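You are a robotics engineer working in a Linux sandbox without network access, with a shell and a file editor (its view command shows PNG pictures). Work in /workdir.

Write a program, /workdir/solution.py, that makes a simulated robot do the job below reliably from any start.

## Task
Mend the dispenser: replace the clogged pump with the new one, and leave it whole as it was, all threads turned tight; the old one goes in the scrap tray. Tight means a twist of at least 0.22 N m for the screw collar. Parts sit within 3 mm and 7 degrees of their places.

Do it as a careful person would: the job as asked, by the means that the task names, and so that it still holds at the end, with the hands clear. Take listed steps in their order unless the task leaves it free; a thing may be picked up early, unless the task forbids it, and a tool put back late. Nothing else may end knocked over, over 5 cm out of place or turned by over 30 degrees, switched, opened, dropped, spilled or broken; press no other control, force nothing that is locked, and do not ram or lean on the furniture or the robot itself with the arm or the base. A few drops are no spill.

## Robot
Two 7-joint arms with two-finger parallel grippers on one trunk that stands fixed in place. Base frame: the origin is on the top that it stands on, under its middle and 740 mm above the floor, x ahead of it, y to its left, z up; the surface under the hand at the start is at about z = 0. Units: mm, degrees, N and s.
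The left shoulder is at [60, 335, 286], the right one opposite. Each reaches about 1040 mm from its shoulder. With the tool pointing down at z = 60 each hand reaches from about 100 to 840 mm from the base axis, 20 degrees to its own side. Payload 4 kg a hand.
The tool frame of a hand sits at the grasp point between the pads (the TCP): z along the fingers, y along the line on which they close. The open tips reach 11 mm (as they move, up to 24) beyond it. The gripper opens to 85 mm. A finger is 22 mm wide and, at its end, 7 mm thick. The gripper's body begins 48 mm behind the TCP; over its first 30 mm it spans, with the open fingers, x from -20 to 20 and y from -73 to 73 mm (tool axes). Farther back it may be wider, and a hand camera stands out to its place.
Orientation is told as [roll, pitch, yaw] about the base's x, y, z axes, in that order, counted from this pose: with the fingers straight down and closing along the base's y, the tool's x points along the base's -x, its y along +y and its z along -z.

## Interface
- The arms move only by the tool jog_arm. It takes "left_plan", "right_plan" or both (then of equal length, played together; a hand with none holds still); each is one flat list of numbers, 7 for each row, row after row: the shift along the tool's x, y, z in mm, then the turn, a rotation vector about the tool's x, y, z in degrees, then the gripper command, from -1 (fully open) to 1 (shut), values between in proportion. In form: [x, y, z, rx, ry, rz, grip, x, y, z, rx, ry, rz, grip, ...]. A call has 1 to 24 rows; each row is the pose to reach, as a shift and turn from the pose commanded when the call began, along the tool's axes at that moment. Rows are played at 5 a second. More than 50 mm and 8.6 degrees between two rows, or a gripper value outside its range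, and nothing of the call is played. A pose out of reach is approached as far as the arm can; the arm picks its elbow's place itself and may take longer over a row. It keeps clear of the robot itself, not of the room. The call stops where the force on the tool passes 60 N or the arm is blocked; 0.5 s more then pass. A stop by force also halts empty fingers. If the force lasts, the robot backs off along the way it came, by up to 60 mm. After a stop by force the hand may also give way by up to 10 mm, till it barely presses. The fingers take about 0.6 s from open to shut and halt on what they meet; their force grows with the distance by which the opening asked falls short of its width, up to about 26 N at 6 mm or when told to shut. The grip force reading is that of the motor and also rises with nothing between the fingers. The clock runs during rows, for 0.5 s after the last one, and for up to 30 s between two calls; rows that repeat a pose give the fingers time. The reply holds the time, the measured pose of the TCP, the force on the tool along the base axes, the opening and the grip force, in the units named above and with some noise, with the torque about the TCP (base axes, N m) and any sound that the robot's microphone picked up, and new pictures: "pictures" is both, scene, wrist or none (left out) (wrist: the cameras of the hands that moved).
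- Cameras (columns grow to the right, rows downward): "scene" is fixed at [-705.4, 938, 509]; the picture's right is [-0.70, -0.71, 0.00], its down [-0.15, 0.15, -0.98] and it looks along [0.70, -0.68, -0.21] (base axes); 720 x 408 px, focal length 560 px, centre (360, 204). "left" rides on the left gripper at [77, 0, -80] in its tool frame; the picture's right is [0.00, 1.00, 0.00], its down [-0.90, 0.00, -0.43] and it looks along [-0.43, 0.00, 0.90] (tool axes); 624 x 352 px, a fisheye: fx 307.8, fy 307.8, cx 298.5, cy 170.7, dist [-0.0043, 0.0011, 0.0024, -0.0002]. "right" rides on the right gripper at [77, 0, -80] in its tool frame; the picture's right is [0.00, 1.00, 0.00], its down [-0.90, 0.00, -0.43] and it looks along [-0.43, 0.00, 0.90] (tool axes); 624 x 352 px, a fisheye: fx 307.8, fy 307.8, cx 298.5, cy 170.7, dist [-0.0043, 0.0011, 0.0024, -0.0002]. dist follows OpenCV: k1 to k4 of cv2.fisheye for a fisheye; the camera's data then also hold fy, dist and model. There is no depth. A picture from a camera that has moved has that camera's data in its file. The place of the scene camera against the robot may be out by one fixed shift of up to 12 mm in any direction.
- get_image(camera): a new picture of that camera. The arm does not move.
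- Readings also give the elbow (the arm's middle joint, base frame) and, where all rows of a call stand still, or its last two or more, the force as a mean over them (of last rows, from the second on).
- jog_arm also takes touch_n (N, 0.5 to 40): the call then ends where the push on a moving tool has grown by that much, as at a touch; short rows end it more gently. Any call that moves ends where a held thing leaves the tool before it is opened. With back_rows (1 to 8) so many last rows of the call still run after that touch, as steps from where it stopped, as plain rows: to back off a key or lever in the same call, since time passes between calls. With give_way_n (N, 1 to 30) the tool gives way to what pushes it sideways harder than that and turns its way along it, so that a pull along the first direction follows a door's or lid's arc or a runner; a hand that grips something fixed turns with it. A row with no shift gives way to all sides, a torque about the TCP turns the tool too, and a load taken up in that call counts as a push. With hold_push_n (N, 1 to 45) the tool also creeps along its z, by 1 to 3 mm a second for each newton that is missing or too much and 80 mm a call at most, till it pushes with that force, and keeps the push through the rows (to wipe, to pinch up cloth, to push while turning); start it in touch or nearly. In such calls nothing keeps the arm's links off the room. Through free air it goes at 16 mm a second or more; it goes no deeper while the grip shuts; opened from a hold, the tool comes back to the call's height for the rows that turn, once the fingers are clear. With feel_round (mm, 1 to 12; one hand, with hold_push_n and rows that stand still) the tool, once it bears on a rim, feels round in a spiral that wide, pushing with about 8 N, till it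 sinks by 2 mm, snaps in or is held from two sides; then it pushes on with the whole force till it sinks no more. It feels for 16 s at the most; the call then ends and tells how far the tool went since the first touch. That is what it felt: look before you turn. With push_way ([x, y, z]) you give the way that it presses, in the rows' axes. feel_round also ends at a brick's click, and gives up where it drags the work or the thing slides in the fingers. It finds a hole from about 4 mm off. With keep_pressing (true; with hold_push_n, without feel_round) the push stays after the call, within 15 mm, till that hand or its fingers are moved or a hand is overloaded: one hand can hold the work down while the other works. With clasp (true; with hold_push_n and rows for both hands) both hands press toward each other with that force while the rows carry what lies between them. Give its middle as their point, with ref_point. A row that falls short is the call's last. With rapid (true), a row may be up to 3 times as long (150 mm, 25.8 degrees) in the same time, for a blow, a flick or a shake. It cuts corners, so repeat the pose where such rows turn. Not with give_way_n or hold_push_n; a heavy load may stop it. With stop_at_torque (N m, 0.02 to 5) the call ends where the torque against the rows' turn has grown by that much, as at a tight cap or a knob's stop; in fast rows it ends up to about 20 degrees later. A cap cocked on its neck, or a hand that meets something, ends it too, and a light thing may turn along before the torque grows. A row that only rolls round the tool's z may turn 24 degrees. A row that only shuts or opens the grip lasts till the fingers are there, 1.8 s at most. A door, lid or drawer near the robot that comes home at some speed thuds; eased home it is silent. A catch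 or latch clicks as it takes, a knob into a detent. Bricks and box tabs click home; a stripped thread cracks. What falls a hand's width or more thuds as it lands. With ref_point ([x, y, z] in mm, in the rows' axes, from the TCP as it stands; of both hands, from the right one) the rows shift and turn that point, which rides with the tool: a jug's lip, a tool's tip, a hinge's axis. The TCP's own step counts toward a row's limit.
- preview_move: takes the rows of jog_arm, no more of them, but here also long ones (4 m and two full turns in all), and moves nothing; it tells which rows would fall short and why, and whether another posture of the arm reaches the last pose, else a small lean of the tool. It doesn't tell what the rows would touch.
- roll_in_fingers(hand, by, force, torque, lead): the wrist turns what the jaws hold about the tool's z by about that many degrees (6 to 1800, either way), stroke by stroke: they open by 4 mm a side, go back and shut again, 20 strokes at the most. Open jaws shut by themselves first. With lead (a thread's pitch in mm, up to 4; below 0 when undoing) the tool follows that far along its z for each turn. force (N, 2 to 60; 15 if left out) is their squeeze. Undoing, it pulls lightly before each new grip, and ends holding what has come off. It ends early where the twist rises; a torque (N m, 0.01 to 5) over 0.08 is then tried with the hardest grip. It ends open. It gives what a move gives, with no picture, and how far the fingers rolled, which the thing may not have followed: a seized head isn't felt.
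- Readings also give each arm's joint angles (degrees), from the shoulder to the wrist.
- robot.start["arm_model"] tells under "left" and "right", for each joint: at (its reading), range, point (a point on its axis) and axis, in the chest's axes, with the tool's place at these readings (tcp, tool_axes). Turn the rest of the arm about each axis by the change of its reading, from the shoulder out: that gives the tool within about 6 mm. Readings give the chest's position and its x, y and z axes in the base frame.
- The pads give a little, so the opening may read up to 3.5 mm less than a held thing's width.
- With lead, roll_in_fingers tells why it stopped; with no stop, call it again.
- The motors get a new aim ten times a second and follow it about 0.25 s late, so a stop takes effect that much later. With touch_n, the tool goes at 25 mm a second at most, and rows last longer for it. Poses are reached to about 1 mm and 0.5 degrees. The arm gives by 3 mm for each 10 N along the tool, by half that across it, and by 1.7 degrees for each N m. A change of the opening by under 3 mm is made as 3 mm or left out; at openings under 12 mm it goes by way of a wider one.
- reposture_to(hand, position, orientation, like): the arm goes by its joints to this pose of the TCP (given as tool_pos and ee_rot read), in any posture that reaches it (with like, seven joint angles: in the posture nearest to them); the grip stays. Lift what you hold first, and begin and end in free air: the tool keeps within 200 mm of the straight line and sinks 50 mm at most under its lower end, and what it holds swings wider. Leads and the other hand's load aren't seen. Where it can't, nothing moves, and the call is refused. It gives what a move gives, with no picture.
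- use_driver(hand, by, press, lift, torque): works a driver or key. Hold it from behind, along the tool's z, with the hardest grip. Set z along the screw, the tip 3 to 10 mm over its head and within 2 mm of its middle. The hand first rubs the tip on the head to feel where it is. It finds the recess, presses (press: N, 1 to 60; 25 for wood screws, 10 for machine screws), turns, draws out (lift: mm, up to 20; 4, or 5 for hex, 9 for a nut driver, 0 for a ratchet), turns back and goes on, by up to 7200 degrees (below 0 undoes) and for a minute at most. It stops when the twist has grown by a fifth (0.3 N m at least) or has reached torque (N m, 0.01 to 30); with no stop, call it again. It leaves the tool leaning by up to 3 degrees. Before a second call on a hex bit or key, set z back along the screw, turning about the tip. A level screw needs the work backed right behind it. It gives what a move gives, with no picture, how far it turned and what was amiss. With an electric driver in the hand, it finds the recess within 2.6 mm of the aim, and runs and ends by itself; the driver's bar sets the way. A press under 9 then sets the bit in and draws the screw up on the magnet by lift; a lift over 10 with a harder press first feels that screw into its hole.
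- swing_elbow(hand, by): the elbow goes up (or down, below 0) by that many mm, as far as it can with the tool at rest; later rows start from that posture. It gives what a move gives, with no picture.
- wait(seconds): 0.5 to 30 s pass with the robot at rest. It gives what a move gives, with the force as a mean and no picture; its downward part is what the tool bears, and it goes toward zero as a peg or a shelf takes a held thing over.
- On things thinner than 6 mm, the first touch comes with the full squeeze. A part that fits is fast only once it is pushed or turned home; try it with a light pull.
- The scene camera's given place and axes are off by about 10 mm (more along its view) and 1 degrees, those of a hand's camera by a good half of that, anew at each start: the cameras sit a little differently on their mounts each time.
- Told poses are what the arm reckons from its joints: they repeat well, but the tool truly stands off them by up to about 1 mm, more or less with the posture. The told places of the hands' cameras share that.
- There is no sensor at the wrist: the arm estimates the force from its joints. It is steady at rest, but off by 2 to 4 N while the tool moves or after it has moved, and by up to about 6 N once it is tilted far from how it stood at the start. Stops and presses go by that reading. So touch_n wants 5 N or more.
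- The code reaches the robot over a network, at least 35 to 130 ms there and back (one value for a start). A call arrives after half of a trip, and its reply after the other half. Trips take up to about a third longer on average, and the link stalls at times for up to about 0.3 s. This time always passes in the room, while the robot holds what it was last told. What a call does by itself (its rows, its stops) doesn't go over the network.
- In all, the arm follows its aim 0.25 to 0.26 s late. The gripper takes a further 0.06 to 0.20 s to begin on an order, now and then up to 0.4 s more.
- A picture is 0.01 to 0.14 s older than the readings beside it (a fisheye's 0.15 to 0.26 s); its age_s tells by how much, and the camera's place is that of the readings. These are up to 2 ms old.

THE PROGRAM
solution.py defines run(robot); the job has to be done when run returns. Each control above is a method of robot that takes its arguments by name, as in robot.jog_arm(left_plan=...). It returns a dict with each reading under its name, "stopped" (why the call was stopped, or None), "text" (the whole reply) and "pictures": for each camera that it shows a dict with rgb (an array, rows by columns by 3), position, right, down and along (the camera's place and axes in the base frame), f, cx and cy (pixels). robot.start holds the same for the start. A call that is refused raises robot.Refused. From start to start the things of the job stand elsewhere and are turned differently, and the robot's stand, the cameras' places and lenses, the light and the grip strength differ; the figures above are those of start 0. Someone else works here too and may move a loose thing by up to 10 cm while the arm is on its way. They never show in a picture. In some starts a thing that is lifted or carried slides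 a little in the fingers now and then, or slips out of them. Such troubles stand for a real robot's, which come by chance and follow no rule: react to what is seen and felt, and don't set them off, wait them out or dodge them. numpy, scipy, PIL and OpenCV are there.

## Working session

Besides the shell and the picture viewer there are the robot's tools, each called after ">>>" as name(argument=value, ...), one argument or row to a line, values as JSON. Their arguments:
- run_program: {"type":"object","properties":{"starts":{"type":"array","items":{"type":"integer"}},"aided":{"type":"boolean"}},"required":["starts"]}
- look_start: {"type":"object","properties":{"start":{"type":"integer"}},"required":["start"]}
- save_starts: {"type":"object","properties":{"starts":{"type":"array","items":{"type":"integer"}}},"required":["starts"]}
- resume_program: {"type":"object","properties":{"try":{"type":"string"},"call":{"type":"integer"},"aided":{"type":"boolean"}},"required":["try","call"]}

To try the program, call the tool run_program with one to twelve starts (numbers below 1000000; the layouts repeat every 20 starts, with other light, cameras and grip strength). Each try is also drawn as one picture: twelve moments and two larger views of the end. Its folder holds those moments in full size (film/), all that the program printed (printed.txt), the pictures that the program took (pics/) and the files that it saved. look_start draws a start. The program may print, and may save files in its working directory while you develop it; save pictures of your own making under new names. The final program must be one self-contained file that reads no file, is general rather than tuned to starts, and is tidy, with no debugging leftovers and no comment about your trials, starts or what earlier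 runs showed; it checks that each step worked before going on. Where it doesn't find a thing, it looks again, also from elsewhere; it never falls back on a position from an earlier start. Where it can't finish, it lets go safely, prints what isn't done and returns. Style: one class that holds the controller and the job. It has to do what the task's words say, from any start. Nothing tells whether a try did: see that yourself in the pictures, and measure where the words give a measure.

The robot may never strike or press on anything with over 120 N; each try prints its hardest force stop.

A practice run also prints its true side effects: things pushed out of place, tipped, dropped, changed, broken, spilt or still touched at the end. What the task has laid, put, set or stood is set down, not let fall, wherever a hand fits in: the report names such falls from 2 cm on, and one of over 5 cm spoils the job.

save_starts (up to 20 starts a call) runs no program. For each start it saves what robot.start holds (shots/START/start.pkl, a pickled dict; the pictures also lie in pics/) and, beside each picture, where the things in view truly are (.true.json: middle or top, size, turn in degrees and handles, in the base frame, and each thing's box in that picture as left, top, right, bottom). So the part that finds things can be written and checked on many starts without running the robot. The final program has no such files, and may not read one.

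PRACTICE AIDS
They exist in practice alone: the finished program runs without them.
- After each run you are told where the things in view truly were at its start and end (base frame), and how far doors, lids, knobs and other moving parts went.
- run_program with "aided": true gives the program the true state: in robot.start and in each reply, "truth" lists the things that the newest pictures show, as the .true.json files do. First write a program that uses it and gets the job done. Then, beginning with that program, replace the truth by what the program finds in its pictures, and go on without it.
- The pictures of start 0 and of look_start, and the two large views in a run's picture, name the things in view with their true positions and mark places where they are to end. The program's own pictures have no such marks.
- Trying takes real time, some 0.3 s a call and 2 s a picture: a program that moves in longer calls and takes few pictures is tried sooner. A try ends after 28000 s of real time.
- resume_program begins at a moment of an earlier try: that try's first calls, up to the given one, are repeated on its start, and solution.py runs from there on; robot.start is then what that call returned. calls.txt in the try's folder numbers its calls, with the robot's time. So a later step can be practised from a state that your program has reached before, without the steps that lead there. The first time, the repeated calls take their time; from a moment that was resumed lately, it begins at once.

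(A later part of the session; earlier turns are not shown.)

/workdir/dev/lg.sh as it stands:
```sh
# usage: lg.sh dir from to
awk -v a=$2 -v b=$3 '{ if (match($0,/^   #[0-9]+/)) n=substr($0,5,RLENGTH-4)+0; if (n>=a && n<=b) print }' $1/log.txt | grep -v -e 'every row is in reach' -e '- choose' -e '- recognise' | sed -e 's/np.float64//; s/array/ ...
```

```bash
cd /workdir; for k in 0 3 12 19; do grep " right " runs/016_start$k/log.txt | cut -c1-150; done; sh dev/lg.sh runs/016_start0 122 128 300; echo; sh dev/lg.sh runs/016_start12 118 150 250 | grep -v fit_part; echo; sh dev/lg.sh runs/016_start13 1 48 260 | grep -v -e fit_part -e pic
```

```text
   #1 right [-0.2, 0.0, -24.0] [-123.5, -42.0, -58.9, 90.0, -37.5, 110.1, -146.4] [209.9, -86.9, 594.9]
   #2 right [-0.1, 0.1, -23.8] [-108.4, -19.2, -79.1, 89.8, -18.7, 93.8, -175.2] [96.1, -190.0, 680.8]
   #1 right [-0.1, -0.1, -24.1] [76.3, 24.9, 112.9, 92.9, -22.9, 96.6, -168.3] [117.0, -156.0, 665.1]
   #2 right [-0.1, -0.1, -24.1] [81.1, 19.5, 110.3, 92.9, -18.2, 93.8, -175.1] [96.1, -187.9, 680.0]
   #1 right [-0.7, 0.1, 13.2] [93.0, -15.4, 75.5, 92.9, 15.5, 91.1, 175.5] [75.9, -435.0, 693.2]
   #2 right [-0.6, 0.1, 13.1] [92.9, -15.4, 75.5, 92.9, 15.4, 91.1, 175.5] [75.9, -435.0, 693.2]
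   #3 2.9 jog_a  [279.9, 353.6, 471.7] [0.0, -0.2, 0.3] F [1.6, 0.8, 0.6] Tz -0.21 gap 85.2 0.1 q [-70, -16, -39, 85, -11, 107, -151]  ['the right upp
   #18 28.8 jog_a  [150.8, 112.8, 419.2] [-0.1, -0.2, 99.9] F [-0.1, -0.2, 0.2] Tz 0.23 gap 85.2 0.0 q [6, -15, -41, 94, -9, 97, 31]  ['the right uppe
   #44 60.0 jog_a  [155.2, 105.0, 269.3] [0.1, 0.0, 179.5] F [0.2, -0.9, 0.9] Tz 0.06 gap 31.5 23.0 q [-23, -21, -64, 118, -20, 72, -32]  ['the right 
   #50 73.6 jog_a  [317.0, 210.4, 84.5] [0.1, -0.1, 179.9] F [0.5, 0.7, -0.4] Tz 0.02 gap 50.5 0.1 q [-6, 27, -41, 132, 35, 30, -62]  ['the right uppe
   #51 75.0 jog_a  [317.1, 210.5, 84.5] [0.1, -0.1, 180.0] F [0.6, 0.2, -0.1] Tz 0.02 gap 60.5 0.0 q [-7, 27, -41, 132, 35, 30, -62]  ['the right uppe
   #53 76.8 jog_a  [317.6, 210.8, 256.3] [0.2, 0.1, 180.0] F [1.9, -0.9, 0.9] Tz 0.01 gap 60.5 0.1 q [-36, 3, -62, 114, 3, 63, -27]  ['the right upper
   #54 79.2 jog_a  [154.2, 105.4, 257.1] [-0.1, 0.1, -130.1] F [0.5, -1.4, 1.1] Tz -0.06 gap 60.5 0.0 q [-33, -30, -64, 119, -28, 76, -70]  ['the righ
   #58 83.5 jog_a  [153.6, 104.8, 257.5] [0.1, -0.2, 149.9] F [1.2, 0.4, -0.3] Tz 0.04 gap 60.5 0.0 q [-8, -10, -62, 119, -10, 65, -19]  ['the right u
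   #62 86.2 jog_a  [153.7, 104.9, 257.4] [0.0, -0.2, 150.1] F [1.2, 0.3, -0.3] Tz 0.04 gap 43.2 0.1 q [-8, -10, -62, 119, -10, 65, -19]  ['the right u
   #63 87.8 jog_a  [154.0, 105.3, 257.9] [0.1, 0.0, -179.9] F [1.4, -0.1, 0.3] Tz 0.01 gap 43.2 0.1 q [-18, -16, -66, 119, -16, 68, -40]  ['the right 
   #64 88.6 jog_a  [154.0, 105.2, 225.7] [0.0, -0.2, -179.9] F [0.1, 0.0, 1.5] Tz 0.0 gap 43.2 0.1 q [-25, -14, -76, 124, -15, 60, -42]  ['the right u
   #65 90.8 jog_a {'touch_n': 7} [154.7, 105.3, 189.9] [0.0, -0.1, -179.9] F [1.1, 0.3, 2.7] Tz 0.26 gap 43.2 0.1 q [-39, -14, -90, 128, -18, 52, -39]
   #67 93.4 jog_a  [154.5, 105.1, 197.7] [0.1, -0.1, -180.0] F [0.8, 0.7, 1.4] Tz 0.01 gap 20.8 22.4 q [-36, -13, -87, 127, -17, 54, -40]  ['the right
   #69 95.3 jog_a  [154.5, 105.0, 261.4] [0.1, 0.0, -180.0] F [-0.1, 0.3, 1.7] Tz 0.03 gap 20.8 22.4 q [-17, -16, -65, 119, -16, 68, -41]  ['the right
   #70 99.5 jog_a  [406.5, 195.2, 261.8] [0.0, -0.2, -179.9] F [-1.1, 0.7, 0.9] Tz -0.12 gap 20.8 22.5 q [-22, 20, -57, 100, 18, 69, -40]  ['the right
   #73 107.5 jog_a {'touch_n': 5} [406.0, 194.6, 26.3] [0.0, 0.1, 179.7] F [0.4, 1.5, 1.4] Tz 0.19 gap 20.8 23.2 q [-2, 41, -33, 119, 45, 31, -64] row
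   #74 108.8 jog_a  [406.0, 194.6, 26.2] [0.0, 0.1, 179.8] F [0.5, 1.5, 1.0] Tz 0.19 gap 39.2 0.1 q [-2, 41, -33, 120, 45, 31, -64]  ['the right upper
   #75 110.2 jog_a  [405.7, 194.1, 76.5] [0.0, 0.2, 179.8] F [0.7, 0.1, 1.6] Tz -0.01 gap 39.2 0.1 q [-7, 36, -40, 118, 37, 39, -58]  ['the right uppe
   #76 111.7 jog_a  [405.7, 194.1, 76.3] [0.0, 0.1, 179.8] F [0.6, 0.1, 1.6] Tz -0.01 gap 60.0 0.1 q [-7, 36, -40, 117, 37, 39, -58]  ['the right uppe
   #78 113.6 jog_a  [405.3, 194.2, 256.7] [0.1, 0.3, 179.8] F [0.7, -0.7, 1.6] Tz -0.06 gap 60.0 0.2 q [-21, 20, -57, 101, 18, 67, -40]  ['the right u
   #79 115.8 jog_a  [154.6, 105.3, 257.1] [0.2, 0.1, -129.8] F [1.9, 0.5, 2.4] Tz -0.05 gap 60.0 0.0 q [-14, -14, -65, 119, -14, 66, -94]  ['the right
   #83 120.2 jog_a  [155.0, 104.6, 258.7] [-0.1, -0.1, 150.0] F [1.9, -1.1, 0.0] Tz 0.11 gap 60.0 0.0 q [7, -7, -52, 119, -6, 64, -26]  ['the right up
   #86 122.4 jog_a  [154.9, 104.6, 258.7] [-0.1, -0.1, 150.2] F [2.1, -0.8, -0.2] Tz 0.11 gap 57.2 0.1 q [7, -7, -52, 119, -6, 64, -27]  ['the right u
   #87 124.0 jog_a  [154.7, 104.8, 258.8] [0.0, -0.2, -179.8] F [0.8, -0.8, 0.6] Tz 0.17 gap 57.2 0.0 q [1, -8, -56, 119, -7, 65, -54]  ['the right up
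   #88 125.0 jog_a  [153.9, 105.0, 198.6] [-0.1, -0.4, -179.9] F [0.5, -0.5, 0.9] Tz 0.17 gap 57.2 0.1 q [4, 3, -64, 127, 4, 51, -70]  ['the right upp
   #89 130.1 jog_a {'touch_n': 5} [154.6, 105.4, 172.9] [0.1, -0.2, -179.9] F [2.0, 2.0, 2.5] Tz 0.09 gap 57.2 0.0 q [10, 9, -61, 130, 10, 45, -79] ro
   #90 199.9 roll_ {'by': -1080, 'force': 25, 'lead': -4} [155.6, 105.2, 187.8] [0.0, 0.0, -100.3] F [1.6, -1.7, -0.5] Tz -0.16 gap 46.5 22.8 q [35, 2
   #91 202.0 jog_a {'touch_n': 5} [155.5, 105.3, 181.5] [0.0, 0.0, -100.4] F [2.6, 0.0, 1.2] Tz 0.01 gap 46.5 23.1 q [35, 3, -32, 130, 2, 46, -149] ro
   #92 203.2 jog_a  [155.5, 105.3, 181.5] [0.0, -0.1, -100.4] F [3.0, 0.0, 0.7] Tz 0.02 gap 58.5 0.1 q [35, 3, -32, 130, 2, 46, -149]  ['the right upp
   #93 204.4 jog_a  [155.1, 104.8, 197.3] [0.0, -0.1, -100.4] F [-0.4, -0.6, -1.8] Tz -0.03 gap 58.5 0.0 q [34, 1, -32, 128, 0, 50, -147]  ['the right
   #95 205.7 jog_a  [155.0, 105.0, 197.2] [0.0, -0.1, -100.4] F [-0.4, -0.6, -1.6] Tz -0.04 gap 68.5 0.1 q [34, 1, -32, 128, 0, 50, -147]  ['the right
   #96 206.5 jog_a  [154.8, 105.1, 209.8] [0.1, -0.1, -100.4] F [0.7, -1.4, -1.0] Tz -0.09 gap 68.5 0.1 q [34, 0, -31, 126, 0, 53, -145]  ['the right 
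   #97 209.5 jog_a  [154.4, 104.7, 209.1] [-0.2, -0.1, -179.7] F [1.0, -0.3, 0.3] Tz -0.05 gap 68.5 0.0 q [34, 0, -31, 126, 0, 53, -66]  ['the right u
   #98 211.7 jog_a {'touch_n': 7} [154.7, 104.7, 173.5] [0.1, 0.2, 180.0] F [0.5, -0.6, 1.1] Tz 0.2 gap 68.5 0.0 q [36, 4, -32, 131, 3, 44, -71]  ['th
   #99 213.6 jog_a  [154.9, 104.9, 173.5] [0.1, 0.2, -179.9] F [1.1, -1.0, 1.5] Tz 0.16 gap 46.0 22.9 q [36, 4, -32, 131, 3, 44, -71]  ['the right upp
   #100 214.8 jog_a  [155.6, 104.3, 181.8] [0.2, 0.3, -179.9] F [0.3, -1.6, 0.1] Tz -0.05 gap 46.0 22.5 q [35, 3, -32, 130, 2, 46, -69]  ['the right u
   #102 217.0 jog_a  [155.4, 104.7, 264.1] [0.2, 0.2, -179.9] F [1.1, -1.2, 0.4] Tz 0.0 gap 46.0 0.0 q [33, -5, -29, 119, -3, 65, -61]  ['the right up
   #103 220.5 jog_a  [359.8, 136.1, 263.5] [0.0, -0.3, -89.9] F [0.6, 0.0, 2.1] Tz -0.05 gap 45.5 21.6 q [20, 10, -14, 104, 2, 66, -125]  ['the right 
   #104 223.9 jog_a  [360.1, 135.6, 63.9] [-0.1, -0.2, -90.0] F [0.1, -1.0, 0.2] Tz 0.11 gap 45.5 21.3 q [26, 30, -8, 121, 8, 28, -131]  ['the right u
   #105 225.9 jog_a {'touch_n': 5} [360.5, 135.2, 37.1] [0.3, 0.2, -90.0] F [2.3, -0.2, 2.1] Tz 0.04 gap 45.5 21.1 q [27, 34, -8, 122, 12, 23, -134]  
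   #106 228.4 jog_a {'touch_n': 5} [360.7, 135.2, 28.7] [0.3, 0.1, -90.0] F [0.8, 0.5, 2.6] Tz 0.05 gap 45.5 21.6 q [27, 35, -7, 123, 12, 22, -134] ro
   #107 229.6 jog_a  [360.7, 135.2, 28.7] [0.3, 0.1, -90.0] F [1.1, 0.4, 2.2] Tz 0.06 gap 64.0 0.1 q [27, 35, -7, 123, 12, 22, -134]  ['the right uppe
   #108 231.0 jog_a  [360.4, 135.5, 79.3] [0.3, 0.1, -90.0] F [-0.3, -1.2, 1.3] Tz 0.01 gap 64.0 0.0 q [25, 28, -9, 121, 9, 31, -132]  ['the right upp
   #110 232.9 jog_a  [360.2, 135.7, 257.4] [0.4, 0.0, -90.0] F [1.4, -2.3, 0.5] Tz 0.14 gap 64.0 0.0 q [23, 10, -11, 105, 2, 64, -125]  ['the right up
   #111 234.9 jog_a  [154.4, 104.7, 256.4] [-0.1, 0.2, -130.0] F [0.1, -0.2, -0.3] Tz -0.02 gap 64.0 0.0 q [36, -4, -27, 120, -2, 64, -113]  ['the rig
   #115 240.0 jog_a  [155.1, 105.3, 258.9] [0.0, -0.2, 150.0] F [2.0, -0.3, -0.8] Tz -0.04 gap 64.0 0.0 q [41, -5, -22, 120, -2, 64, -33]  ['the right
   #119 243.4 jog_a  [155.2, 105.5, 258.9] [0.0, -0.2, 150.2] F [1.8, -0.3, -0.8] Tz -0.04 gap 33.5 0.1 q [41, -5, -22, 120, -2, 64, -33]  ['the right
   #120 244.2 jog_a  [155.8, 104.9, 263.0] [0.0, -0.2, 150.2] F [0.8, 0.0, -0.3] Tz 0.06 gap 34.0 0.0 q [41, -5, -22, 119, -2, 65, -33]  ['the right u
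   #121 246.0 jog_a  [228.0, 117.9, 262.2] [-0.1, -0.4, -170.0] F [1.7, -1.2, 2.1] Tz -0.04 gap 34.0 0.0 q [33, -1, -17, 116, 0, 64, -60]  ['the right
   #122 249.2 jog_a  [228.2, 117.7, 262.9] [1.6, -84.7, -171.7] F [-4.4, -0.9, -2.4] Tz 0.34 gap 34.0 0.1 q [11, 51, -11, 95, -29, 110, -23]  ['the ri
   #123 250.2 jog_a  [227.8, 118.0, 201.5] [1.5, -85.1, -171.6] F [-3.5, 0.2, -0.9] Tz 0.46 gap 34.0 0.1 q [11, 58, -10, 95, -26, 104, -19]  ['the rig
   #124 253.2 jog_a {'touch_n': 7} [168.3, 107.5, 196.4] [1.1, -84.9, -171.3] F [-3.6, 0.2, 1.2] Tz 0.4 gap 33.5 0.0 q [14, 56, -11, 105, -29, 95, -17
   #125 254.6 jog_a  [168.6, 107.6, 196.3] [1.2, -84.9, -170.9] F [-3.8, -0.7, 0.8] Tz 0.37 gap 11.5 22.8 q [14, 56, -11, 106, -29, 95, -17]  ['the ri
   #127 257.4 jog_a  [168.3, 107.4, 335.7] [1.4, -84.8, -171.0] F [-3.5, -0.1, -1.5] Tz 0.39 gap 11.5 23.0 q [12, 39, -14, 105, -34, 110, -27]  ['the 
   #128 260.5 jog_a  [168.3, 107.5, 335.9] [0.0, -0.1, -170.9] F [1.0, 0.6, 0.5] Tz 0.05 gap 11.5 22.5 q [30, -8, -27, 108, -4, 79, -65]  ['the right 
   #129 265.9 jog_a  [210.9, -145.4, 335.7] [0.3, -0.1, 27.1] F [1.7, 1.4, 1.5] Tz 0.06 gap 11.5 23.0 q [46, 33, -49, 65, 25, 91, 61]  ['the right upp
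   #130 267.4 jog_a  [217.1, -188.0, 335.2] [0.3, 0.1, 0.1] F [1.0, -0.2, 0.8] Tz 0.03 gap 11.5 22.8 q [51, 41, -53, 54, 32, 96, 87]  ['the right uppe
   #131 271.7 jog_a  [217.5, -188.0, 73.8] [0.0, -0.3, 0.2] F [-1.5, -0.9, -1.2] Tz 0.04 gap 11.5 23.4 q [49, 54, -46, 83, 42, 60, 75]  ['the right up
   #132 273.7 jog_a {'touch_n': 5} [217.2, -186.8, 47.3] [0.0, -0.3, 0.2] F [1.6, -1.1, 0.6] Tz 0.09 gap 11.5 22.6 q [49, 56, -44, 84, 44, 57, 74]  ['
   #133 276.3 jog_a {'touch_n': 5} [218.1, -186.8, 38.7] [0.0, -0.2, 0.2] F [2.5, -0.2, 2.9] Tz 0.1 gap 11.5 23.0 q [49, 57, -43, 84, 44, 56, 74] row 
   #134 277.7 jog_a  [218.1, -186.8, 38.7] [0.0, -0.2, 0.2] F [2.5, -0.4, 2.2] Tz 0.11 gap 30.5 0.1 q [49, 57, -43, 84, 44, 56, 74]  ['the right upper
   #135 279.1 jog_a  [217.0, -187.0, 88.8] [0.0, -0.2, 0.2] F [0.8, 0.0, -0.7] Tz -0.12 gap 30.5 0.1 q [48, 53, -46, 82, 41, 62, 76]  ['the right uppe
   #136 280.3 jog_a  [216.9, -186.9, 88.9] [0.0, -0.2, 0.2] F [0.7, 0.1, -0.7] Tz -0.12 gap 60.5 0.1 q [48, 53, -46, 82, 41, 62, 76]  ['the right uppe
   #138 282.4 jog_a  [217.1, -186.4, 297.7] [-0.1, -0.2, 0.1] F [0.9, -1.8, 0.4] Tz 0.03 gap 60.5 0.2 q [49, 41, -52, 62, 31, 89, 86]  ['the right upp
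   #139 287.8 jog_a  [148.3, -187.2, 297.8] [0.1, 0.1, 166.4] F [1.2, -0.3, 0.3] Tz -0.05 gap 60.5 0.0 q [72, 31, -14, 66, 7, 82, -72]  ['the right up
   #140 288.8 jog_a  [142.1, -187.3, 297.6] [0.1, 0.0, 179.9] F [1.7, -0.5, 0.1] Tz -0.03 gap 60.5 0.2 q [74, 30, -11, 67, 6, 82, -85]  ['the right up
   #144 292.6 jog_a  [140.3, -186.1, 297.3] [-0.1, -0.2, -120.1] F [1.8, 0.5, 0.0] Tz -0.06 gap 60.5 0.0 q [81, 30, 1, 67, -1, 82, -140]  ['the right 
   #145 294.0 jog_a  [140.3, -186.1, 166.0] [-0.2, -0.2, -120.2] F [0.3, -0.4, 1.8] Tz 0.1 gap 60.5 0.0 q [81, 35, 0, 82, 0, 61, -140]  ['the right up
   #148 298.2 jog_a  [139.7, -187.0, 419.7] [-0.2, -0.2, -120.2] F [1.0, -1.0, -0.5] Tz -0.12 gap 60.5 0.0 q [81, 31, 1, 42, -1, 105, -140]  ['the rig
   #149 300.9 jog_a  [199.5, -50.4, 419.8] [0.0, 0.1, -179.9] F [0.7, -0.5, 0.3] Tz 0.18 gap 60.5 0.1 q [63, 13, -8, 71, 1, 96, -71]  ['the right uppe
   #153 306.2 jog_a  [195.2, 304.6, 421.5] [-0.2, 0.3, -129.9] F [2.0, 0.6, 1.6] Tz -0.11 gap 60.5 0.0 q [44, -26, 14, 103, 6, 102, -79]  ['the right 
   #154 307.9 jog_a  [193.7, 304.8, 257.8] [-0.2, -0.1, -130.0] F [-0.1, 0.1, 0.4] Tz 0.02 gap 60.5 0.1 q [44, -24, 19, 132, 8, 71, -79]  ['the right 
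   #158 313.1 jog_a  [194.6, 307.1, 258.8] [0.1, 0.1, 150.1] F [1.3, -0.4, -0.1] Tz 0.03 gap 60.5 0.0 q [73, -32, 32, 133, 17, 75, -20]  ['the right u
   #162 315.6 jog_a  [194.6, 307.0, 258.7] [0.1, 0.1, 150.1] F [1.4, -0.4, 0.1] Tz 0.03 gap 34.5 0.0 q [73, -32, 32, 133, 17, 75, -20]  ['the right up
   #163 317.2 jog_a  [194.0, 305.1, 258.9] [0.1, 0.1, -179.9] F [-0.9, 0.0, 1.3] Tz 0.08 gap 34.5 0.1 q [62, -29, 27, 132, 13, 73, -41]  ['the right u
   #164 318.0 jog_a  [193.5, 305.9, 240.6] [0.1, 0.0, 180.0] F [1.6, -1.7, 1.3] Tz 0.23 gap 34.5 0.0 q [62, -27, 29, 136, 14, 69, -40]  ['the right up
   #165 320.2 jog_a {'touch_n': 7} [194.1, 306.9, 204.7] [0.1, 0.0, 180.0] F [1.3, -1.2, 1.0] Tz 0.05 gap 34.5 0.1 q [63, -24, 34, 141, 15, 60, -40]  
   #166 321.6 jog_a  [194.9, 306.1, 205.7] [0.1, 0.0, -180.0] F [1.2, -0.6, 0.2] Tz -0.07 gap 12.0 22.6 q [63, -24, 33, 141, 15, 60, -40]  ['the right
   #167 324.2 jog_a  [194.6, 306.2, 352.4] [0.1, 0.0, 180.0] F [1.0, 0.7, 0.2] Tz 0.03 gap 12.0 22.9 q [61, -30, 22, 116, 11, 92, -41]  ['the right up
   #168 327.6 jog_a  [154.9, 104.4, 351.8] [0.1, 0.0, 179.9] F [0.7, -0.4, 0.3] Tz 0.0 gap 12.0 22.9 q [65, -9, -1, 106, 0, 82, -66]  ['the right uppe
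   #169 328.4 jog_a  [155.2, 104.6, 352.0] [0.1, 0.0, 180.0] F [0.8, -0.6, -0.1] Tz 0.04 gap 12.0 22.9 q [65, -9, -1, 106, 0, 82, -66]  ['the right up
   #170 331.8 jog_a {'touch_n': 6} [155.4, 105.1, 297.0] [0.1, 0.0, 180.0] F [1.7, -0.8, 0.2] Tz 0.22 gap 12.0 22.7 q [64, -7, -1, 115, 0, 72, -66]  [
   #171 336.2 jog_a {'touch_n': 6} [155.7, 106.2, 222.1] [0.1, 0.0, 180.0] F [0.4, -0.5, 1.3] Tz 0.14 gap 12.0 22.3 q [63, -2, -2, 126, 0, 56, -66]  [
   #172 338.9 jog_a {'touch_n': 5} [155.7, 106.1, 212.7] [-0.1, 0.3, 180.0] F [1.7, -1.2, 1.2] Tz 0.01 gap 12.0 22.8 q [63, -1, -3, 127, 0, 54, -67] r
   #173 340.1 jog_a  [155.7, 106.1, 212.6] [-0.1, 0.3, 180.0] F [1.5, -1.0, 0.5] Tz 0.02 gap 29.5 0.0 q [63, -1, -3, 127, 0, 54, -67]  ['the right upp
   #174 341.6 jog_a  [155.5, 106.3, 263.1] [0.0, 0.3, 180.0] F [1.1, -0.3, 1.2] Tz 0.03 gap 29.5 0.0 q [63, -5, -3, 120, 0, 65, -66]  ['the right uppe
   #175 342.9 jog_a  [155.5, 106.4, 262.9] [-0.1, 0.3, 180.0] F [0.9, 0.2, 1.2] Tz -0.01 gap 60.8 0.1 q [63, -5, -3, 120, 0, 65, -66]  ['the right upp
   #177 345.3 jog_a  [155.3, 106.3, 262.2] [-0.2, 0.0, -130.1] F [0.3, -0.1, 0.1] Tz -0.01 gap 60.8 0.0 q [57, -5, -8, 120, -1, 65, -115]  ['the right
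   #178 346.1 jog_a  [155.3, 106.7, 257.7] [-0.3, 0.0, -130.2] F [-0.1, 0.1, -0.6] Tz 0.02 gap 60.8 0.0 q [57, -5, -8, 120, 0, 64, -115]  ['the right 
   #182 348.3 jog_a  [155.3, 106.4, 261.9] [-0.2, 0.0, -130.2] F [-0.2, 0.3, 0.1] Tz 0.17 gap 60.8 0.0 q [57, -5, -8, 120, -1, 65, -114]  ['the right 
   #183 351.3 jog_a  [157.8, 109.4, 262.0] [0.2, 0.0, 150.0] F [1.6, -2.0, 1.1] Tz 0.02 gap 60.8 0.1 q [61, -5, -3, 120, 0, 64, -34]  ['the right uppe
   #187 355.2 jog_a  [360.9, 134.6, 261.8] [-0.1, -0.1, -179.8] F [0.8, 0.1, 1.5] Tz -0.17 gap 60.8 0.0 q [47, 9, 17, 104, -3, 66, -29]  ['the right u
   #188 356.4 jog_a  [360.5, 135.0, 178.3] [-0.1, -0.2, -179.9] F [1.2, -1.0, 1.1] Tz 0.0 gap 60.8 0.1 q [45, 16, 16, 114, -5, 50, -26]  ['the right u
   #192 359.3 jog_a  [360.1, 136.5, 66.2] [0.0, 0.0, -179.9] F [1.9, -1.1, 2.3] Tz 0.03 gap 60.8 0.0 q [42, 29, 13, 122, -13, 29, -19]  ['the right up
   #196 363.8 jog_a  [361.1, 136.7, 175.7] [0.1, 0.0, -179.9] F [-1.8, 0.0, 1.8] Tz -0.06 gap 60.8 0.0 q [46, 16, 17, 114, -6, 49, -25]  ['the right u
   #200 367.1 jog_a  [360.3, 136.6, 258.6] [0.2, 0.1, -179.9] F [1.5, -1.1, -0.6] Tz 0.03 gap 60.8 0.0 q [47, 9, 17, 105, -3, 65, -28]  ['the right up
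< truncated lines 104-183 >
....9] F [-0.2, -0.7, -0.6] Tz -0.06 gap 39.2 0.1 q [43, 1, -23, 129, 1, 48, -67]  ['the right 
   #313 596.0 jog_a  [159.6, 106.2, 239.1] [0.1, 0.1, -179.8] F [0.8, -0.9, 0.8] Tz 0.07 gap 39.2 0.1 q [42, -3, -21, 123, -1, 60, -63]  ['the right u
   #314 597.4 jog_a  [159.6, 106.2, 238.9] [0.1, 0.1, -179.9] F [0.6, -0.9, 1.1] Tz 0.07 gap 60.0 0.1 q [42, -3, -21, 123, -1, 60, -63]  ['the right u
   #316 598.3 jog_a  [160.6, 106.2, 257.1] [0.1, 0.1, -179.9] F [0.0, 0.0, 0.6] Tz -0.02 gap 60.0 0.2 q [41, -4, -21, 120, -2, 63, -62]  ['the right u
   #317 600.5 jog_a  [156.7, 105.3, 257.2] [-0.1, -0.1, -129.9] F [2.1, 0.3, 1.1] Tz 0.09 gap 60.0 0.1 q [37, -5, -25, 120, -2, 64, -112]  ['the right
   #321 604.9 jog_a  [153.7, 104.4, 257.1] [0.0, -0.3, 150.0] F [-1.4, -0.2, 1.4] Tz -0.07 gap 60.0 0.0 q [43, -4, -21, 120, -2, 64, -33]  ['the right
   #325 609.3 jog_a  [154.6, 105.4, 256.9] [0.2, 0.0, -130.1] F [0.2, 0.6, 1.6] Tz -0.02 gap 60.0 0.1 q [35, -5, -28, 120, -2, 63, -112]  ['the right 
   #329 611.4 jog_a  [154.6, 105.5, 262.3] [0.2, 0.0, -130.3] F [-0.4, -0.4, 0.4] Tz -0.05 gap 60.0 0.1 q [35, -5, -28, 120, -2, 65, -111]  ['the righ
   #330 614.4 jog_a  [157.7, 107.7, 261.5] [0.0, -0.1, 149.7] F [2.0, -0.1, 0.6] Tz 0.27 gap 60.0 0.0 q [41, -5, -22, 120, -2, 65, -32]  ['the right u
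   #334 617.7 jog_a  [316.2, 209.7, 261.2] [-0.1, 0.0, -179.9] F [1.2, -0.6, -0.2] Tz 0.07 gap 60.0 0.0 q [23, 0, -2, 115, 0, 64, -25]  ['the right up
   #335 618.7 jog_a  [314.7, 208.0, 193.1] [-0.2, 0.0, 180.0] F [-0.3, -0.2, -0.3] Tz 0.07 gap 60.0 0.0 q [23, 5, -2, 124, 0, 50, -26]  ['the right up
   #339 621.5 jog_a  [316.2, 210.5, 79.3] [-0.2, 0.0, -180.0] F [-0.7, 0.2, 1.0] Tz 0.02 gap 60.0 0.1 q [26, 21, 1, 134, -1, 23, -23]  ['the right upp
   #343 624.1 jog_a  [316.0, 210.3, 79.8] [0.1, -0.1, 180.0] F [-0.6, 0.5, 1.6] Tz -0.11 gap 54.0 0.0 q [25, 21, 1, 134, -1, 23, -23]  ['the right upp
   #344 625.2 jog_a  [316.9, 210.1, 68.8] [0.1, -0.1, -179.5] F [1.4, 1.0, 0.8] Tz -0.09 gap 54.0 0.0 q [25, 23, 1, 135, -1, 21, -23]  ['the right upp
   #345 627.4 jog_a {'touch_n': 7} [316.9, 209.5, 33.2] [0.1, -0.1, -179.5] F [1.3, -0.5, 0.3] Tz 0.08 gap 54.0 0.1 q [25, 30, 0, 136, -2, 13, -23]  [
   #348 630.5 jog_a  [316.9, 209.3, 33.4] [0.1, 0.0, -179.5] F [1.4, -0.7, 0.6] Tz 0.08 gap 31.5 23.0 q [25, 30, 0, 136, -2, 13, -23]  ['the right upp
   #349 634.3 jog_a  [316.2, 209.7, 268.9] [0.2, 0.0, -179.5] F [0.5, 0.3, 0.2] Tz -0.15 gap 31.5 22.5 q [26, 0, 1, 114, 0, 65, -25]  ['the right uppe
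   #350 637.5 jog_a  [156.5, 105.3, 269.0] [0.1, 0.0, 179.9] F [1.7, -0.2, 1.0] Tz -0.06 gap 31.5 22.4 q [41, -5, -22, 119, -2, 66, -62]  ['the right 
   #351 638.5 jog_a  [156.6, 106.0, 260.9] [0.1, 0.0, 180.0] F [1.8, -0.1, -0.2] Tz 0.13 gap 31.5 22.8 q [41, -5, -22, 120, -2, 64, -62]  ['the right 
   #352 639.3 jog_a  [155.8, 105.4, 261.1] [0.1, 0.0, 179.5] F [2.5, -0.6, 1.0] Tz 0.2 gap 31.5 23.0 q [41, -5, -22, 120, -2, 64, -62]  ['the right up
   #353 642.3 jog_a {'touch_n': 5} [155.5, 105.4, 247.4] [0.3, -0.1, 179.5] F [-0.3, -2.8, 2.3] Tz 0.03 gap 31.5 22.6 q [41, -4, -22, 122, -2, 61, -62
   #354 645.3 jog_a {'touch_n': 7} [155.3, 105.5, 236.7] [0.2, 0.0, 179.5] F [1.1, 0.0, 2.1] Tz 0.06 gap 31.5 22.3 q [41, -3, -23, 123, -1, 59, -63] r
   #355 646.5 jog_a  [156.2, 106.4, 236.8] [0.2, 0.0, 179.5] F [1.4, 0.9, 1.8] Tz 0.11 gap 50.5 0.1 q [41, -3, -23, 123, -1, 59, -63]  ['the right upp
   #356 648.0 jog_a  [157.1, 107.0, 287.2] [0.3, 0.0, 179.5] F [0.4, 0.0, 1.7] Tz 0.01 gap 50.5 0.1 q [40, -7, -21, 116, -3, 70, -60]  ['the right upp
   #357 649.1 jog_a  [157.1, 107.1, 286.9] [0.2, 0.0, 179.5] F [0.5, 0.1, 1.4] Tz 0.08 gap 60.5 0.0 q [40, -7, -21, 116, -3, 70, -60]  ['the right upp
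   #359 651.5 jog_a  [155.2, 105.4, 286.4] [-0.2, 0.1, -129.9] F [0.9, 0.4, -0.2] Tz -0.04 gap 60.5 0.1 q [34, -7, -27, 116, -3, 70, -111]  ['the righ
   #360 652.3 jog_a  [154.9, 105.8, 271.1] [-0.2, 0.1, -129.9] F [-1.3, -0.2, -0.6] Tz 0.11 gap 60.5 0.1 q [34, -6, -28, 118, -3, 67, -111]  ['the rig
   #364 656.6 jog_a  [155.5, 105.7, 272.0] [0.0, -0.1, 150.1] F [1.0, -0.7, 1.2] Tz -0.02 gap 60.5 0.0 q [41, -6, -22, 118, -2, 67, -32]  ['the right 
   #367 659.5 jog_a  [155.6, 105.1, 420.2] [0.1, 0.1, 150.2] F [1.5, -0.7, 2.2] Tz -0.12 gap 60.5 0.0 q [39, -9, -20, 93, -3, 95, -30]  ['the right up
   #368 661.1 jog_a  [199.3, 230.8, 419.6] [-0.1, 0.0, -179.8] F [1.8, -0.9, 0.2] Tz 0.07 gap 60.5 0.0 q [30, -19, -2, 100, 0, 98, -33]  ['the right u
   #1 right [-0.3, -0.1, -24.0] [-112.6, -27.4, -71.6, 90.0, -26.0, 98.2, -164.9] [128.1, -142.0, 656.0]
   #2 right [-0.1, 0.0, -23.9] [-108.9, -20.4, -77.9, 89.9, -19.9, 94.3, -173.7] [99.0, -181.9, 678.1]
 #122 241.6 [226.8,116.7,259.9] [0.8,-85.0,-170.5] F [0.5,1.9,2.7] Tz -0.25 gap 34.3 0.1 q [8,52,-15,96,-28,108,-25] 
 #123 242.6 [226.4,116.2,201.5] [0.7,-85.1,-170.9] F [0.5,1.0,4.4] Tz -0.13 gap 34.3 0.0 q [9,59,-14,95,-25,103,-22] 
 #124 245.6 {'touch_n': 7} [167.5,105.9,196.4] [0.5,-84.9,-170.7] F [-0.3,2.3,3.5] Tz -0.16 gap 34.3 0.0 q [11,57,-15,105,-28,94,-20] 
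 - reach_round ['clogged pump',([167.6,106.2,196.2,0. ,-85. ,190. ])] -> True
 #125 246.9 [167.5,105.9,196.4] [0.6,-84.9,-170.8] F [-0.1,2.2,3.8] Tz -0.16 gap 11.6 25.7 q [11,57,-15,105,-28,94,-20] 
 - close_on ['clogged pump',12] -> True hold [-46. 0. -18.3 -55.9 80.9 -56.2]
 #126 preview left hand would fall short: row 6,7,8,9 (row 6: the arm would meet the other arm; short by 6.0 mm and 3.0 degrees; another posture of the arm reaches the last pose)
 #127 preview left hand would fall short: row 6,7,8 (row 6: the arm would meet the other arm; short by 102.0 mm and 66.0 degrees; another posture of the arm reaches the last pose)
 #128 preview left hand would fall short: row 4,5,6 (row 4: the arm would meet the other arm; short by 124.0 mm and 4.0 degrees; no clear posture reaches the last pose from here; it does with the tool turned by [0.0,-15.0,0.0] degrees about the base axes)
!! scrap_old_pump the hand has no way to get there
== scrap_old_pump [] call 128 t 246.9

 #119 243.4 [155.2,105.5,258.9] [0.0,-0.2,150.2] F [1.8,-0.3,-0.8] Tz -0.04 gap 33.5 0.1 q [41,-5,-22,120,-2,64,-33] ['the right upper arm leant on something,up to 7 N','stops so far: 1']
 #120 244.2 [155.8,104.9,263.0] [0.0,-0.2,150.2] F [0.8,0.0,-0.3] Tz 0.06 gap 34.0 0.0 q [41,-5,-22,119,-2,65,-33] ['the right upper arm leant on something,up to 8 N','stops so far: 1']
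 #121 246.0 [228.0,117.9,262.2] [-0.1,-0.4,-170.0] F [1.7,-1.2,2.1] Tz -0.04 gap 34.0 0.0 q [33,-1,-17,116,0,64,-60] ['the right upper arm leant on something,up to 8 N','stops so far: 1']
 #122 249.2 [228.2,117.7,262.9] [1.6,-84.7,-171.7] F [-4.4,-0.9,-2.4] Tz 0.34 gap 34.0 0.1 q [11,51,-11,95,-29,110,-23] ['the right upper arm leant on something,up to 9 N','stops so far: 1']
 #123 250.2 [227.8,118.0,201.5] [1.5,-85.1,-171.6] F [-3.5,0.2,-0.9] Tz 0.46 gap 34.0 0.1 q [11,58,-10,95,-26,104,-19] ['the right upper arm leant on something,up to 7 N','stops so far: 1']
 #124 253.2 {'touch_n': 7} [168.3,107.5,196.4] [1.1,-84.9,-171.3] F [-3.6,0.2,1.2] Tz 0.4 gap 33.5 0.0 q [14,56,-11,105,-29,95,-17] ['the right upper arm leant on something,up to 7 N','stops so far: 1']
 - reach_round ['clogged pump',([169. ,107.6,196.7,0. ,-85. ,190. ])] -> True
 #125 254.6 [168.6,107.6,196.3] [1.2,-84.9,-170.9] F [-3.8,-0.7,0.8] Tz 0.37 gap 11.5 22.8 q [14,56,-11,106,-29,95,-17] ['the right upper arm leant on something,up to 8 N','stops so far: 1']
 - close_on ['clogged pump',12] -> True hold [-45.4 0. -18. -68.6 75.9 -69.1]
 #127 257.4 [168.3,107.4,335.7] [1.4,-84.8,-171.0] F [-3.5,-0.1,-1.5] Tz 0.39 gap 11.5 23.0 q [12,39,-14,105,-34,110,-27] ['the right upper arm leant on something,up to 7 N','stops so far: 1']
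 #128 260.5 [168.3,107.5,335.9] [0.0,-0.1,-170.9] F [1.0,0.6,0.5] Tz 0.05 gap 11.5 22.5 q [30,-8,-27,108,-4,79,-65] ['the right upper arm leant on something,up to 9 N','stops so far: 1']
 #129 265.9 [210.9,-145.4,335.7] [0.3,-0.1,27.1] F [1.7,1.4,1.5] Tz 0.06 gap 11.5 23.0 q [46,33,-49,65,25,91,61] ['the right upper arm leant on something,up to 10 N','stops so far: 1']
 #130 267.4 [217.1,-188.0,335.2] [0.3,0.1,0.1] F [1.0,-0.2,0.8] Tz 0.03 gap 11.5 22.8 q [51,41,-53,54,32,96,87] ['the right upper arm leant on something,up to 11 N','stops so far: 1']
 #131 271.7 [217.5,-188.0,73.8] [0.0,-0.3,0.2] F [-1.5,-0.9,-1.2] Tz 0.04 gap 11.5 23.4 q [49,54,-46,83,42,60,75] ['the right upper arm leant on something,up to 11 N','stops so far: 1']
 #132 273.7 {'touch_n': 5} [217.2,-186.8,47.3] [0.0,-0.3,0.2] F [1.6,-1.1,0.6] Tz 0.09 gap 11.5 22.6 q [49,56,-44,84,44,57,74] ['the right upper arm leant on something,up to 10 N','stops so far: 1']
 #133 276.3 {'touch_n': 5} [218.1,-186.8,38.7] [0.0,-0.2,0.2] F [2.5,-0.2,2.9] Tz 0.1 gap 11.5 23.0 q [49,57,-43,84,44,56,74] row 10 TOUCH
 #134 277.7 [218.1,-186.8,38.7] [0.0,-0.2,0.2] F [2.5,-0.4,2.2] Tz 0.11 gap 30.5 0.1 q [49,57,-43,84,44,56,74] ['the right upper arm leant on something,up to 9 N','stops so far: 1']
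 #135 279.1 [217.0,-187.0,88.8] [0.0,-0.2,0.2] F [0.8,0.0,-0.7] Tz -0.12 gap 30.5 0.1 q [48,53,-46,82,41,62,76] ['the right upper arm leant on something,up to 10 N','stops so far: 1']
 - lay_down [([ 216.8,-187.5,38.9,0. ,0. ,0. ]),18] -> True
 #136 280.3 [216.9,-186.9,88.9] [0.0,-0.2,0.2] F [0.7,0.1,-0.7] Tz -0.12 gap 60.5 0.1 q [48,53,-46,82,41,62,76] ['the right upper arm leant on something,up to 8 N','stops so far: 1']
 #138 282.4 [217.1,-186.4,297.7] [-0.1,-0.2,0.1] F [0.9,-1.8,0.4] Tz 0.03 gap 60.5 0.2 q [49,41,-52,62,31,89,86] ['the right upper arm leant on something,up to 10 N','stops so far: 1']
 #139 287.8 [148.3,-187.2,297.8] [0.1,0.1,166.4] F [1.2,-0.3,0.3] Tz -0.05 gap 60.5 0.0 q [72,31,-14,66,7,82,-72] ['the right upper arm leant on something,up to 10 N','stops so far: 1']
 #140 288.8 [142.1,-187.3,297.6] [0.1,0.0,179.9] F [1.7,-0.5,0.1] Tz -0.03 gap 60.5 0.2 q [74,30,-11,67,6,82,-85] ['the right upper arm leant on something,up to 9 N','stops so far: 1']
 #142 pic v016
 #144 292.6 [140.3,-186.1,297.3] [-0.1,-0.2,-120.1] F [1.8,0.5,0.0] Tz -0.06 gap 60.5 0.0 q [81,30,1,67,-1,82,-140] ['the right upper arm leant on something,up to 10 N','stops so far: 1']
 #145 294.0 [140.3,-186.1,166.0] [-0.2,-0.2,-120.2] F [0.3,-0.4,1.8] Tz 0.1 gap 60.5 0.0 q [81,35,0,82,0,61,-140] ['the right upper arm leant on something,up to 11 N','stops so far: 1']
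 #147 pic v017
 - find ['clogged pump'] -> [ 171. -186.5 19.7 -66.8 74.4 -67.7]
 #148 298.2 [139.7,-187.0,419.7] [-0.2,-0.2,-120.2] F [1.0,-1.0,-0.5] Tz -0.12 gap 60.5 0.0 q [81,31,1,42,-1,105,-140] ['the right upper arm leant on something,up to 10 N','stops so far: 1']
 #149 300.9 [199.5,-50.4,419.8] [0.0,0.1,-179.9] F [0.7,-0.5,0.3] Tz 0.18 gap 60.5 0.1 q [63,13,-8,71,1,96,-71] ['the right upper arm leant on something,up to 11 N','stops so far: 1']

 #1 right [-0.2,-0.3,-23.8] [-113.2,-28.5,-70.6,90.0,-27.0,98.8,-163.4] [131.8,-136.9,652.8]
 #2 right [-0.2,-0.2,-23.7] [-107.9,-19.2,-78.8,89.9,-18.6,93.5,-175.2] [94.0,-189.9,681.0]
 #3 4.0 [279.0,481.8,439.9] [0.1,-0.3,0.1] F [0.0,-1.2,-1.3] Tz 0.07 gap 85.1 0.1 q [5,-8,32,88,4,98,-152] 
 #4 11.4 repos {'position': [280,230,440],'orientation': [0,0,180],'like': [0,0,-20,95,0,85,-20]} [280.3,230.2,440.4] [-0.1,0.0,179.9] F [0.4,0.5,-0.2] Tz 0.07 gap 85.1 0.1 q [11,-9,-9,90,-1,99,-21] 
 #5 13.0 [390.2,180.2,439.5] [-0.1,-0.1,179.9] F [0.5,-1.5,-2.2] Tz 0.0 gap 85.1 0.1 q [14,7,-12,74,1,98,-25] 
 #6 13.8 [389.4,179.6,419.6] [-0.1,0.0,180.0] F [0.0,0.6,-0.8] Tz 0.17 gap 85.1 0.0 q [14,7,-12,78,1,94,-26] 
 #9 17.0 [199.4,229.9,419.9] [0.0,0.3,180.0] F [0.4,-0.7,0.8] Tz -0.04 gap 85.1 0.0 q [13,-20,-11,100,-4,98,-25] 
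 #12 20.8 [200.0,-50.7,420.6] [0.3,0.0,-179.9] F [0.6,-0.6,-0.7] Tz 0.02 gap 85.1 0.0 q [38,17,-45,70,12,97,-81] 
 #15 23.8 [340.7,-49.9,421.3] [0.1,0.0,-179.9] F [0.0,-1.0,0.1] Tz 0.06 gap 85.1 0.1 q [31,27,-42,55,18,102,-66] 
 - spot_dispenser [] -> [157.5 105. 0. 0. 0. 182. ]
 #18 28.5 [157.2,105.1,420.9] [0.1,0.3,100.0] F [1.0,-0.9,0.2] Tz 0.11 gap 85.1 0.0 q [5,-13,-43,93,-9,96,30] 
 #19 29.9 [157.0,105.6,289.9] [0.3,0.0,100.1] F [2.0,0.2,-0.5] Tz 0.05 gap 85.1 0.1 q [6,-10,-48,115,-8,71,27] 
 #22 34.3 [157.6,104.8,290.4] [-0.2,0.1,-179.9] F [0.9,0.8,-0.2] Tz -0.2 gap 85.1 0.0 q [-19,-20,-61,114,-18,75,-36] 
 #25 38.7 [158.1,105.0,290.2] [-0.3,0.0,-100.0] F [0.9,-0.9,0.0] Tz 0.12 gap 85.1 0.0 q [-42,-41,-56,114,-33,91,-86] 
 - measure_dispenser [([157.5,105. ,0. ,0. ,0. ,182. ])] -> [154.1 105.8 0. 0. 0. 180.1] mount [-4.4 -1.2 -3.4 -0.4 0.4 0.7]
 - spot_stand [] -> [195. 305. 0. 0. 0. 0.]
 - spot_tray [] -> [ 135. -200. 0. 0. 0. 0.] cpu 0.7
== take_off ['pump head'] call 27 t 39.8
 #29 43.9 [154.2,105.5,290.4] [0.3,0.1,-130.3] F [1.3,-0.2,-1.3] Tz -0.03 gap 85.1 0.0 q [-33,-33,-58,115,-28,84,-67] 
 #30 44.8 [154.1,106.1,270.8] [0.1,0.1,-130.1] F [1.5,-0.6,0.2] Tz 0.04 gap 85.1 0.1 q [-34,-34,-61,118,-29,81,-66] 
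 #34 49.3 [153.8,105.7,271.6] [0.1,-0.1,149.8] F [0.4,0.2,-0.4] Tz 0.09 gap 85.1 0.2 q [-9,-13,-60,118,-12,69,-15] 
 - find ['pump head'] -> [153.9 105.8 203.7 0.1 1.3 180. ]
 #38 52.0 [153.8,105.9,271.6] [0.1,-0.1,150.0] F [-0.1,0.0,-0.3] Tz 0.09 gap 54.5 0.0 q [-9,-13,-60,118,-12,69,-15] 
 #39 53.7 [153.7,105.6,272.0] [0.1,0.1,-179.7] F [1.6,-0.2,0.0] Tz 0.01 gap 54.5 0.0 q [-20,-20,-63,118,-19,72,-35] 
 #40 55.7 {'touch_n': 7} [153.9,106.1,237.7] [0.1,0.0,-179.8] F [0.2,0.7,-0.2] Tz 0.08 gap 54.5 0.0 q [-25,-18,-70,122,-19,64,-36] 
 - reach_round ['pump head',([153.9,105.8,237.2,0. ,0. ,180. ])] -> True
 #41 57.7 [153.8,106.0,237.7] [0.1,0.1,-179.8] F [1.0,1.3,0.1] Tz 0.08 gap 31.7 30.0 q [-24,-18,-70,122,-19,64,-36] 
 - close_on ['pump head',32] -> True hold [ -0. 0. -34. 0. 1.2 -0.2]
 #42 59.0 [153.7,106.1,246.0] [0.1,0.1,-179.8] F [0.7,0.4,-2.8] Tz -0.21 gap 31.7 29.7 q [-23,-19,-68,121,-19,66,-36] 
 #43 preview left hand would fall short: row 3,4,5 (row 3: the arm would meet the other arm; short by 515.0 mm and 0.0 degrees; no clear posture reaches the last pose from here)
 #44 preview left hand would fall short: row 3,4,5,6 (row 3: the arm would meet the other arm; short by 158.0 mm and 20.0 degrees; no clear posture reaches the last pose from here)
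 #45 preview left hand would fall short: row 3,4,5 (row 3: the arm would meet the other arm; short by 548.0 mm and 0.0 degrees; no clear posture reaches the last pose from here)
 #46 preview left hand would fall short: row 3,4,5,6 (row 3: the arm would meet the other arm; short by 172.0 mm and 21.0 degrees; no clear posture reaches the last pose from here)
 #47 preview left hand would fall short: row 3,4,5 (row 3: the arm would meet the other arm; short by 502.0 mm and 0.0 degrees; no clear posture reaches the last pose from here)
 #48 preview left hand would fall short: row 3,4,5,6 (row 3: the arm would meet the other arm; short by 159.0 mm and 20.0 degrees; no clear posture reaches the last pose from here)
```

```bash
cd /workdir && sh dev/lg.sh runs/016_start9 64 146 180 | grep -v -e fit_part -e preview; python3 dev/vs.py runs/016_start9/v01[2-9].pkl -c 4 -s .7
```

```text
 #64 90.9 [154.2,106.4,225.0] [-0.1,0.0,-179.9] F [-1.8,0.0,0.1] Tz 0.07 gap 43.2 0.0 q [-19,-9,-75,124,-10,58,-50] 
 #65 93.1 {'touch_n': 7} [154.6,106.3,189.2] [-0.1,0.1,-179.9] F [-0.8,0.6,1.8] Tz 0.04 gap 43.2 0.2 q [-41,-10,-95,128,-13,50,-45] 
 - reach_round ['stroke sleeve',([154.4,106.2,189.4,0. ,0. ,180. ])] -> True
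 #66 94.6 [154.8,106.1,189.3] [0.3,-0.3,-179.9] F [-1.1,0.0,1.0] Tz 0.07 gap 20.9 26.9 q [-41,-10,-95,129,-13,50,-45] 
 - close_on ['stroke sleeve',21] -> True hold [ 0.3 0. -26.9 -0.3 0.3 3.9]
 #67 95.8 [154.7,105.9,197.1] [0.2,-0.3,-179.9] F [-0.5,0.6,-0.4] Tz -0.03 gap 20.9 26.8 q [-38,-8,-94,128,-10,51,-49] 
 #69 97.8 [154.8,105.9,262.3] [0.3,-0.2,-179.9] F [-0.2,0.3,0.1] Tz -0.13 gap 21.2 26.8 q [-11,-13,-62,119,-13,67,-45] 
 #70 102.0 [405.3,195.7,261.0] [0.1,-0.2,-179.9] F [-0.5,0.5,-0.6] Tz 0.04 gap 0.0 20.3 q [-18,18,-51,101,15,68,-37] row 18 (left hand): the held thing left the tool; the commanded
!! take_off the stroke sleeve slipped out of the fingers
 #71 103.3 [405.0,195.6,261.1] [0.0,-0.1,-179.9] F [-0.3,0.4,-0.6] Tz 0.0 gap 18.0 0.0 q [-18,18,-51,101,15,68,-37] 
== take_off ['stroke sleeve'] call 71 t 103.3
 #72 104.7 [405.0,195.6,261.0] [0.0,-0.1,-179.9] F [-0.6,0.5,-0.4] Tz 0.0 gap 60.5 0.0 q [-18,18,-51,101,15,68,-37] 
 #74 106.2 [405.3,195.2,179.8] [0.0,-0.2,-179.9] F [0.6,1.1,0.9] Tz -0.04 gap 60.5 0.1 q [-13,24,-46,110,21,54,-43] 
 #76 pic v012
 #78 112.4 [489.0,229.2,180.0] [-0.1,0.2,59.9] F [-1.9,0.9,0.3] Tz 0.06 gap 60.5 0.1 q [-28,47,-74,97,48,73,63] 
 #79 113.8 [489.2,228.9,71.2] [0.1,0.2,60.1] F [0.6,0.2,0.1] Tz -0.05 gap 60.5 0.1 q [-24,56,-65,104,58,61,56] 
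 #81 pic v013
 #83 117.6 [488.5,229.3,224.5] [-0.2,0.2,60.1] F [-0.7,1.0,-0.5] Tz -0.03 gap 60.5 0.1 q [-29,44,-77,93,44,78,66] 
 #84 121.9 [514.5,272.3,224.0] [0.1,0.2,-179.8] F [-0.6,0.6,1.0] Tz 0.03 gap 60.5 0.0 q [-21,31,-45,90,23,68,-28] 
 #86 pic v014
!! take_off the hand has no way to get there
 #96 126.5 [514.2,272.3,223.7] [0.0,0.2,180.0] F [-1.1,0.7,1.0] Tz 0.03 gap 78.5 0.0 q [-21,31,-45,90,23,68,-28] 
== take_off ['stroke sleeve'] call 96 t 126.5
 #111 130.0 [514.0,272.2,302.8] [-0.2,0.2,179.9] F [-0.7,1.0,-0.7] Tz -0.11 gap 78.5 0.1 q [-22,27,-48,80,20,80,-25] 
 #112 132.6 [456.4,39.8,304.7] [7.0,-8.8,-132.3] F [-0.4,1.8,1.4] Tz -0.01 gap 78.5 0.0 q [4,26,-39,80,8,72,-90] row 10 (left hand): the force on the tool passed its limit at 66 N 
!! take_off the hand did not reach [ 418. -139. 302.]: stopped in row 10 (left hand): the force on the tool passed its limit at 66 N (the readings are from after the stop); the com
 #113 133.9 [456.0,40.7,304.7] [5.3,-6.5,-133.3] F [-1.3,2.2,0.6] Tz 0.22 gap 85.3 0.2 q [7,27,-39,78,10,74,-91] ['stops so far: 1,the hardest at 66 N']
== take_off ['stroke sleeve'] call 113 t 133.9
 #128 137.2 [460.0,53.0,301.6] [2.2,-1.2,-130.7] F [-3.5,25.9,-6.5] Tz 1.47 gap 85.3 0.1 q [11,27,-36,76,15,78,-96] ['stops so far: 1,the hardest at 66 N']
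!! take_off the hand did not reach [456. 41. 305.]: out of reach
== take_off ['stroke sleeve'] call 128 t 137.2
 #143 140.6 [459.3,40.3,303.8] [3.7,-5.9,-125.8] F [-0.4,1.5,2.0] Tz -0.1 gap 85.3 0.1 q [10,27,-35,77,10,75,-98] row 3 (left hand): the force on the tool passed its limit at 68 N 
!! take_off the hand did not reach [ 418. -139. 302.]: stopped in row 3 (left hand): the force on the tool passed its limit at 68 N (the readings are from after the stop); the comm
== withdraw [] call 143 t 140.6
 #144 142.0 [458.6,39.0,419.9] [3.6,-4.8,-125.5] F [-0.8,4.0,-1.8] Tz 0.06 gap 85.3 0.0 q [14,26,-35,55,11,97,-99] ['stops so far: 2,the hardest at 68 N']
 #145 142.9 [460.4,45.2,419.5] [1.9,-2.0,-123.5] F [-3.3,19.7,-4.9] Tz 1.03 gap 85.3 0.1 q [16,27,-34,54,13,100,-101] ['stops so far: 2,the hardest at 68 N']
 #146 145.5 [206.1,234.4,434.9] [-4.1,0.3,177.2] F [0.0,-0.4,0.0] Tz -0.15 gap 85.3 0.1 q [-3,-19,-23,96,-3,102,-17] ['stops so far: 2,the hardest at 68 N']
!! withdraw the hand did not reach [200. 230. 420.]: out of reach
```

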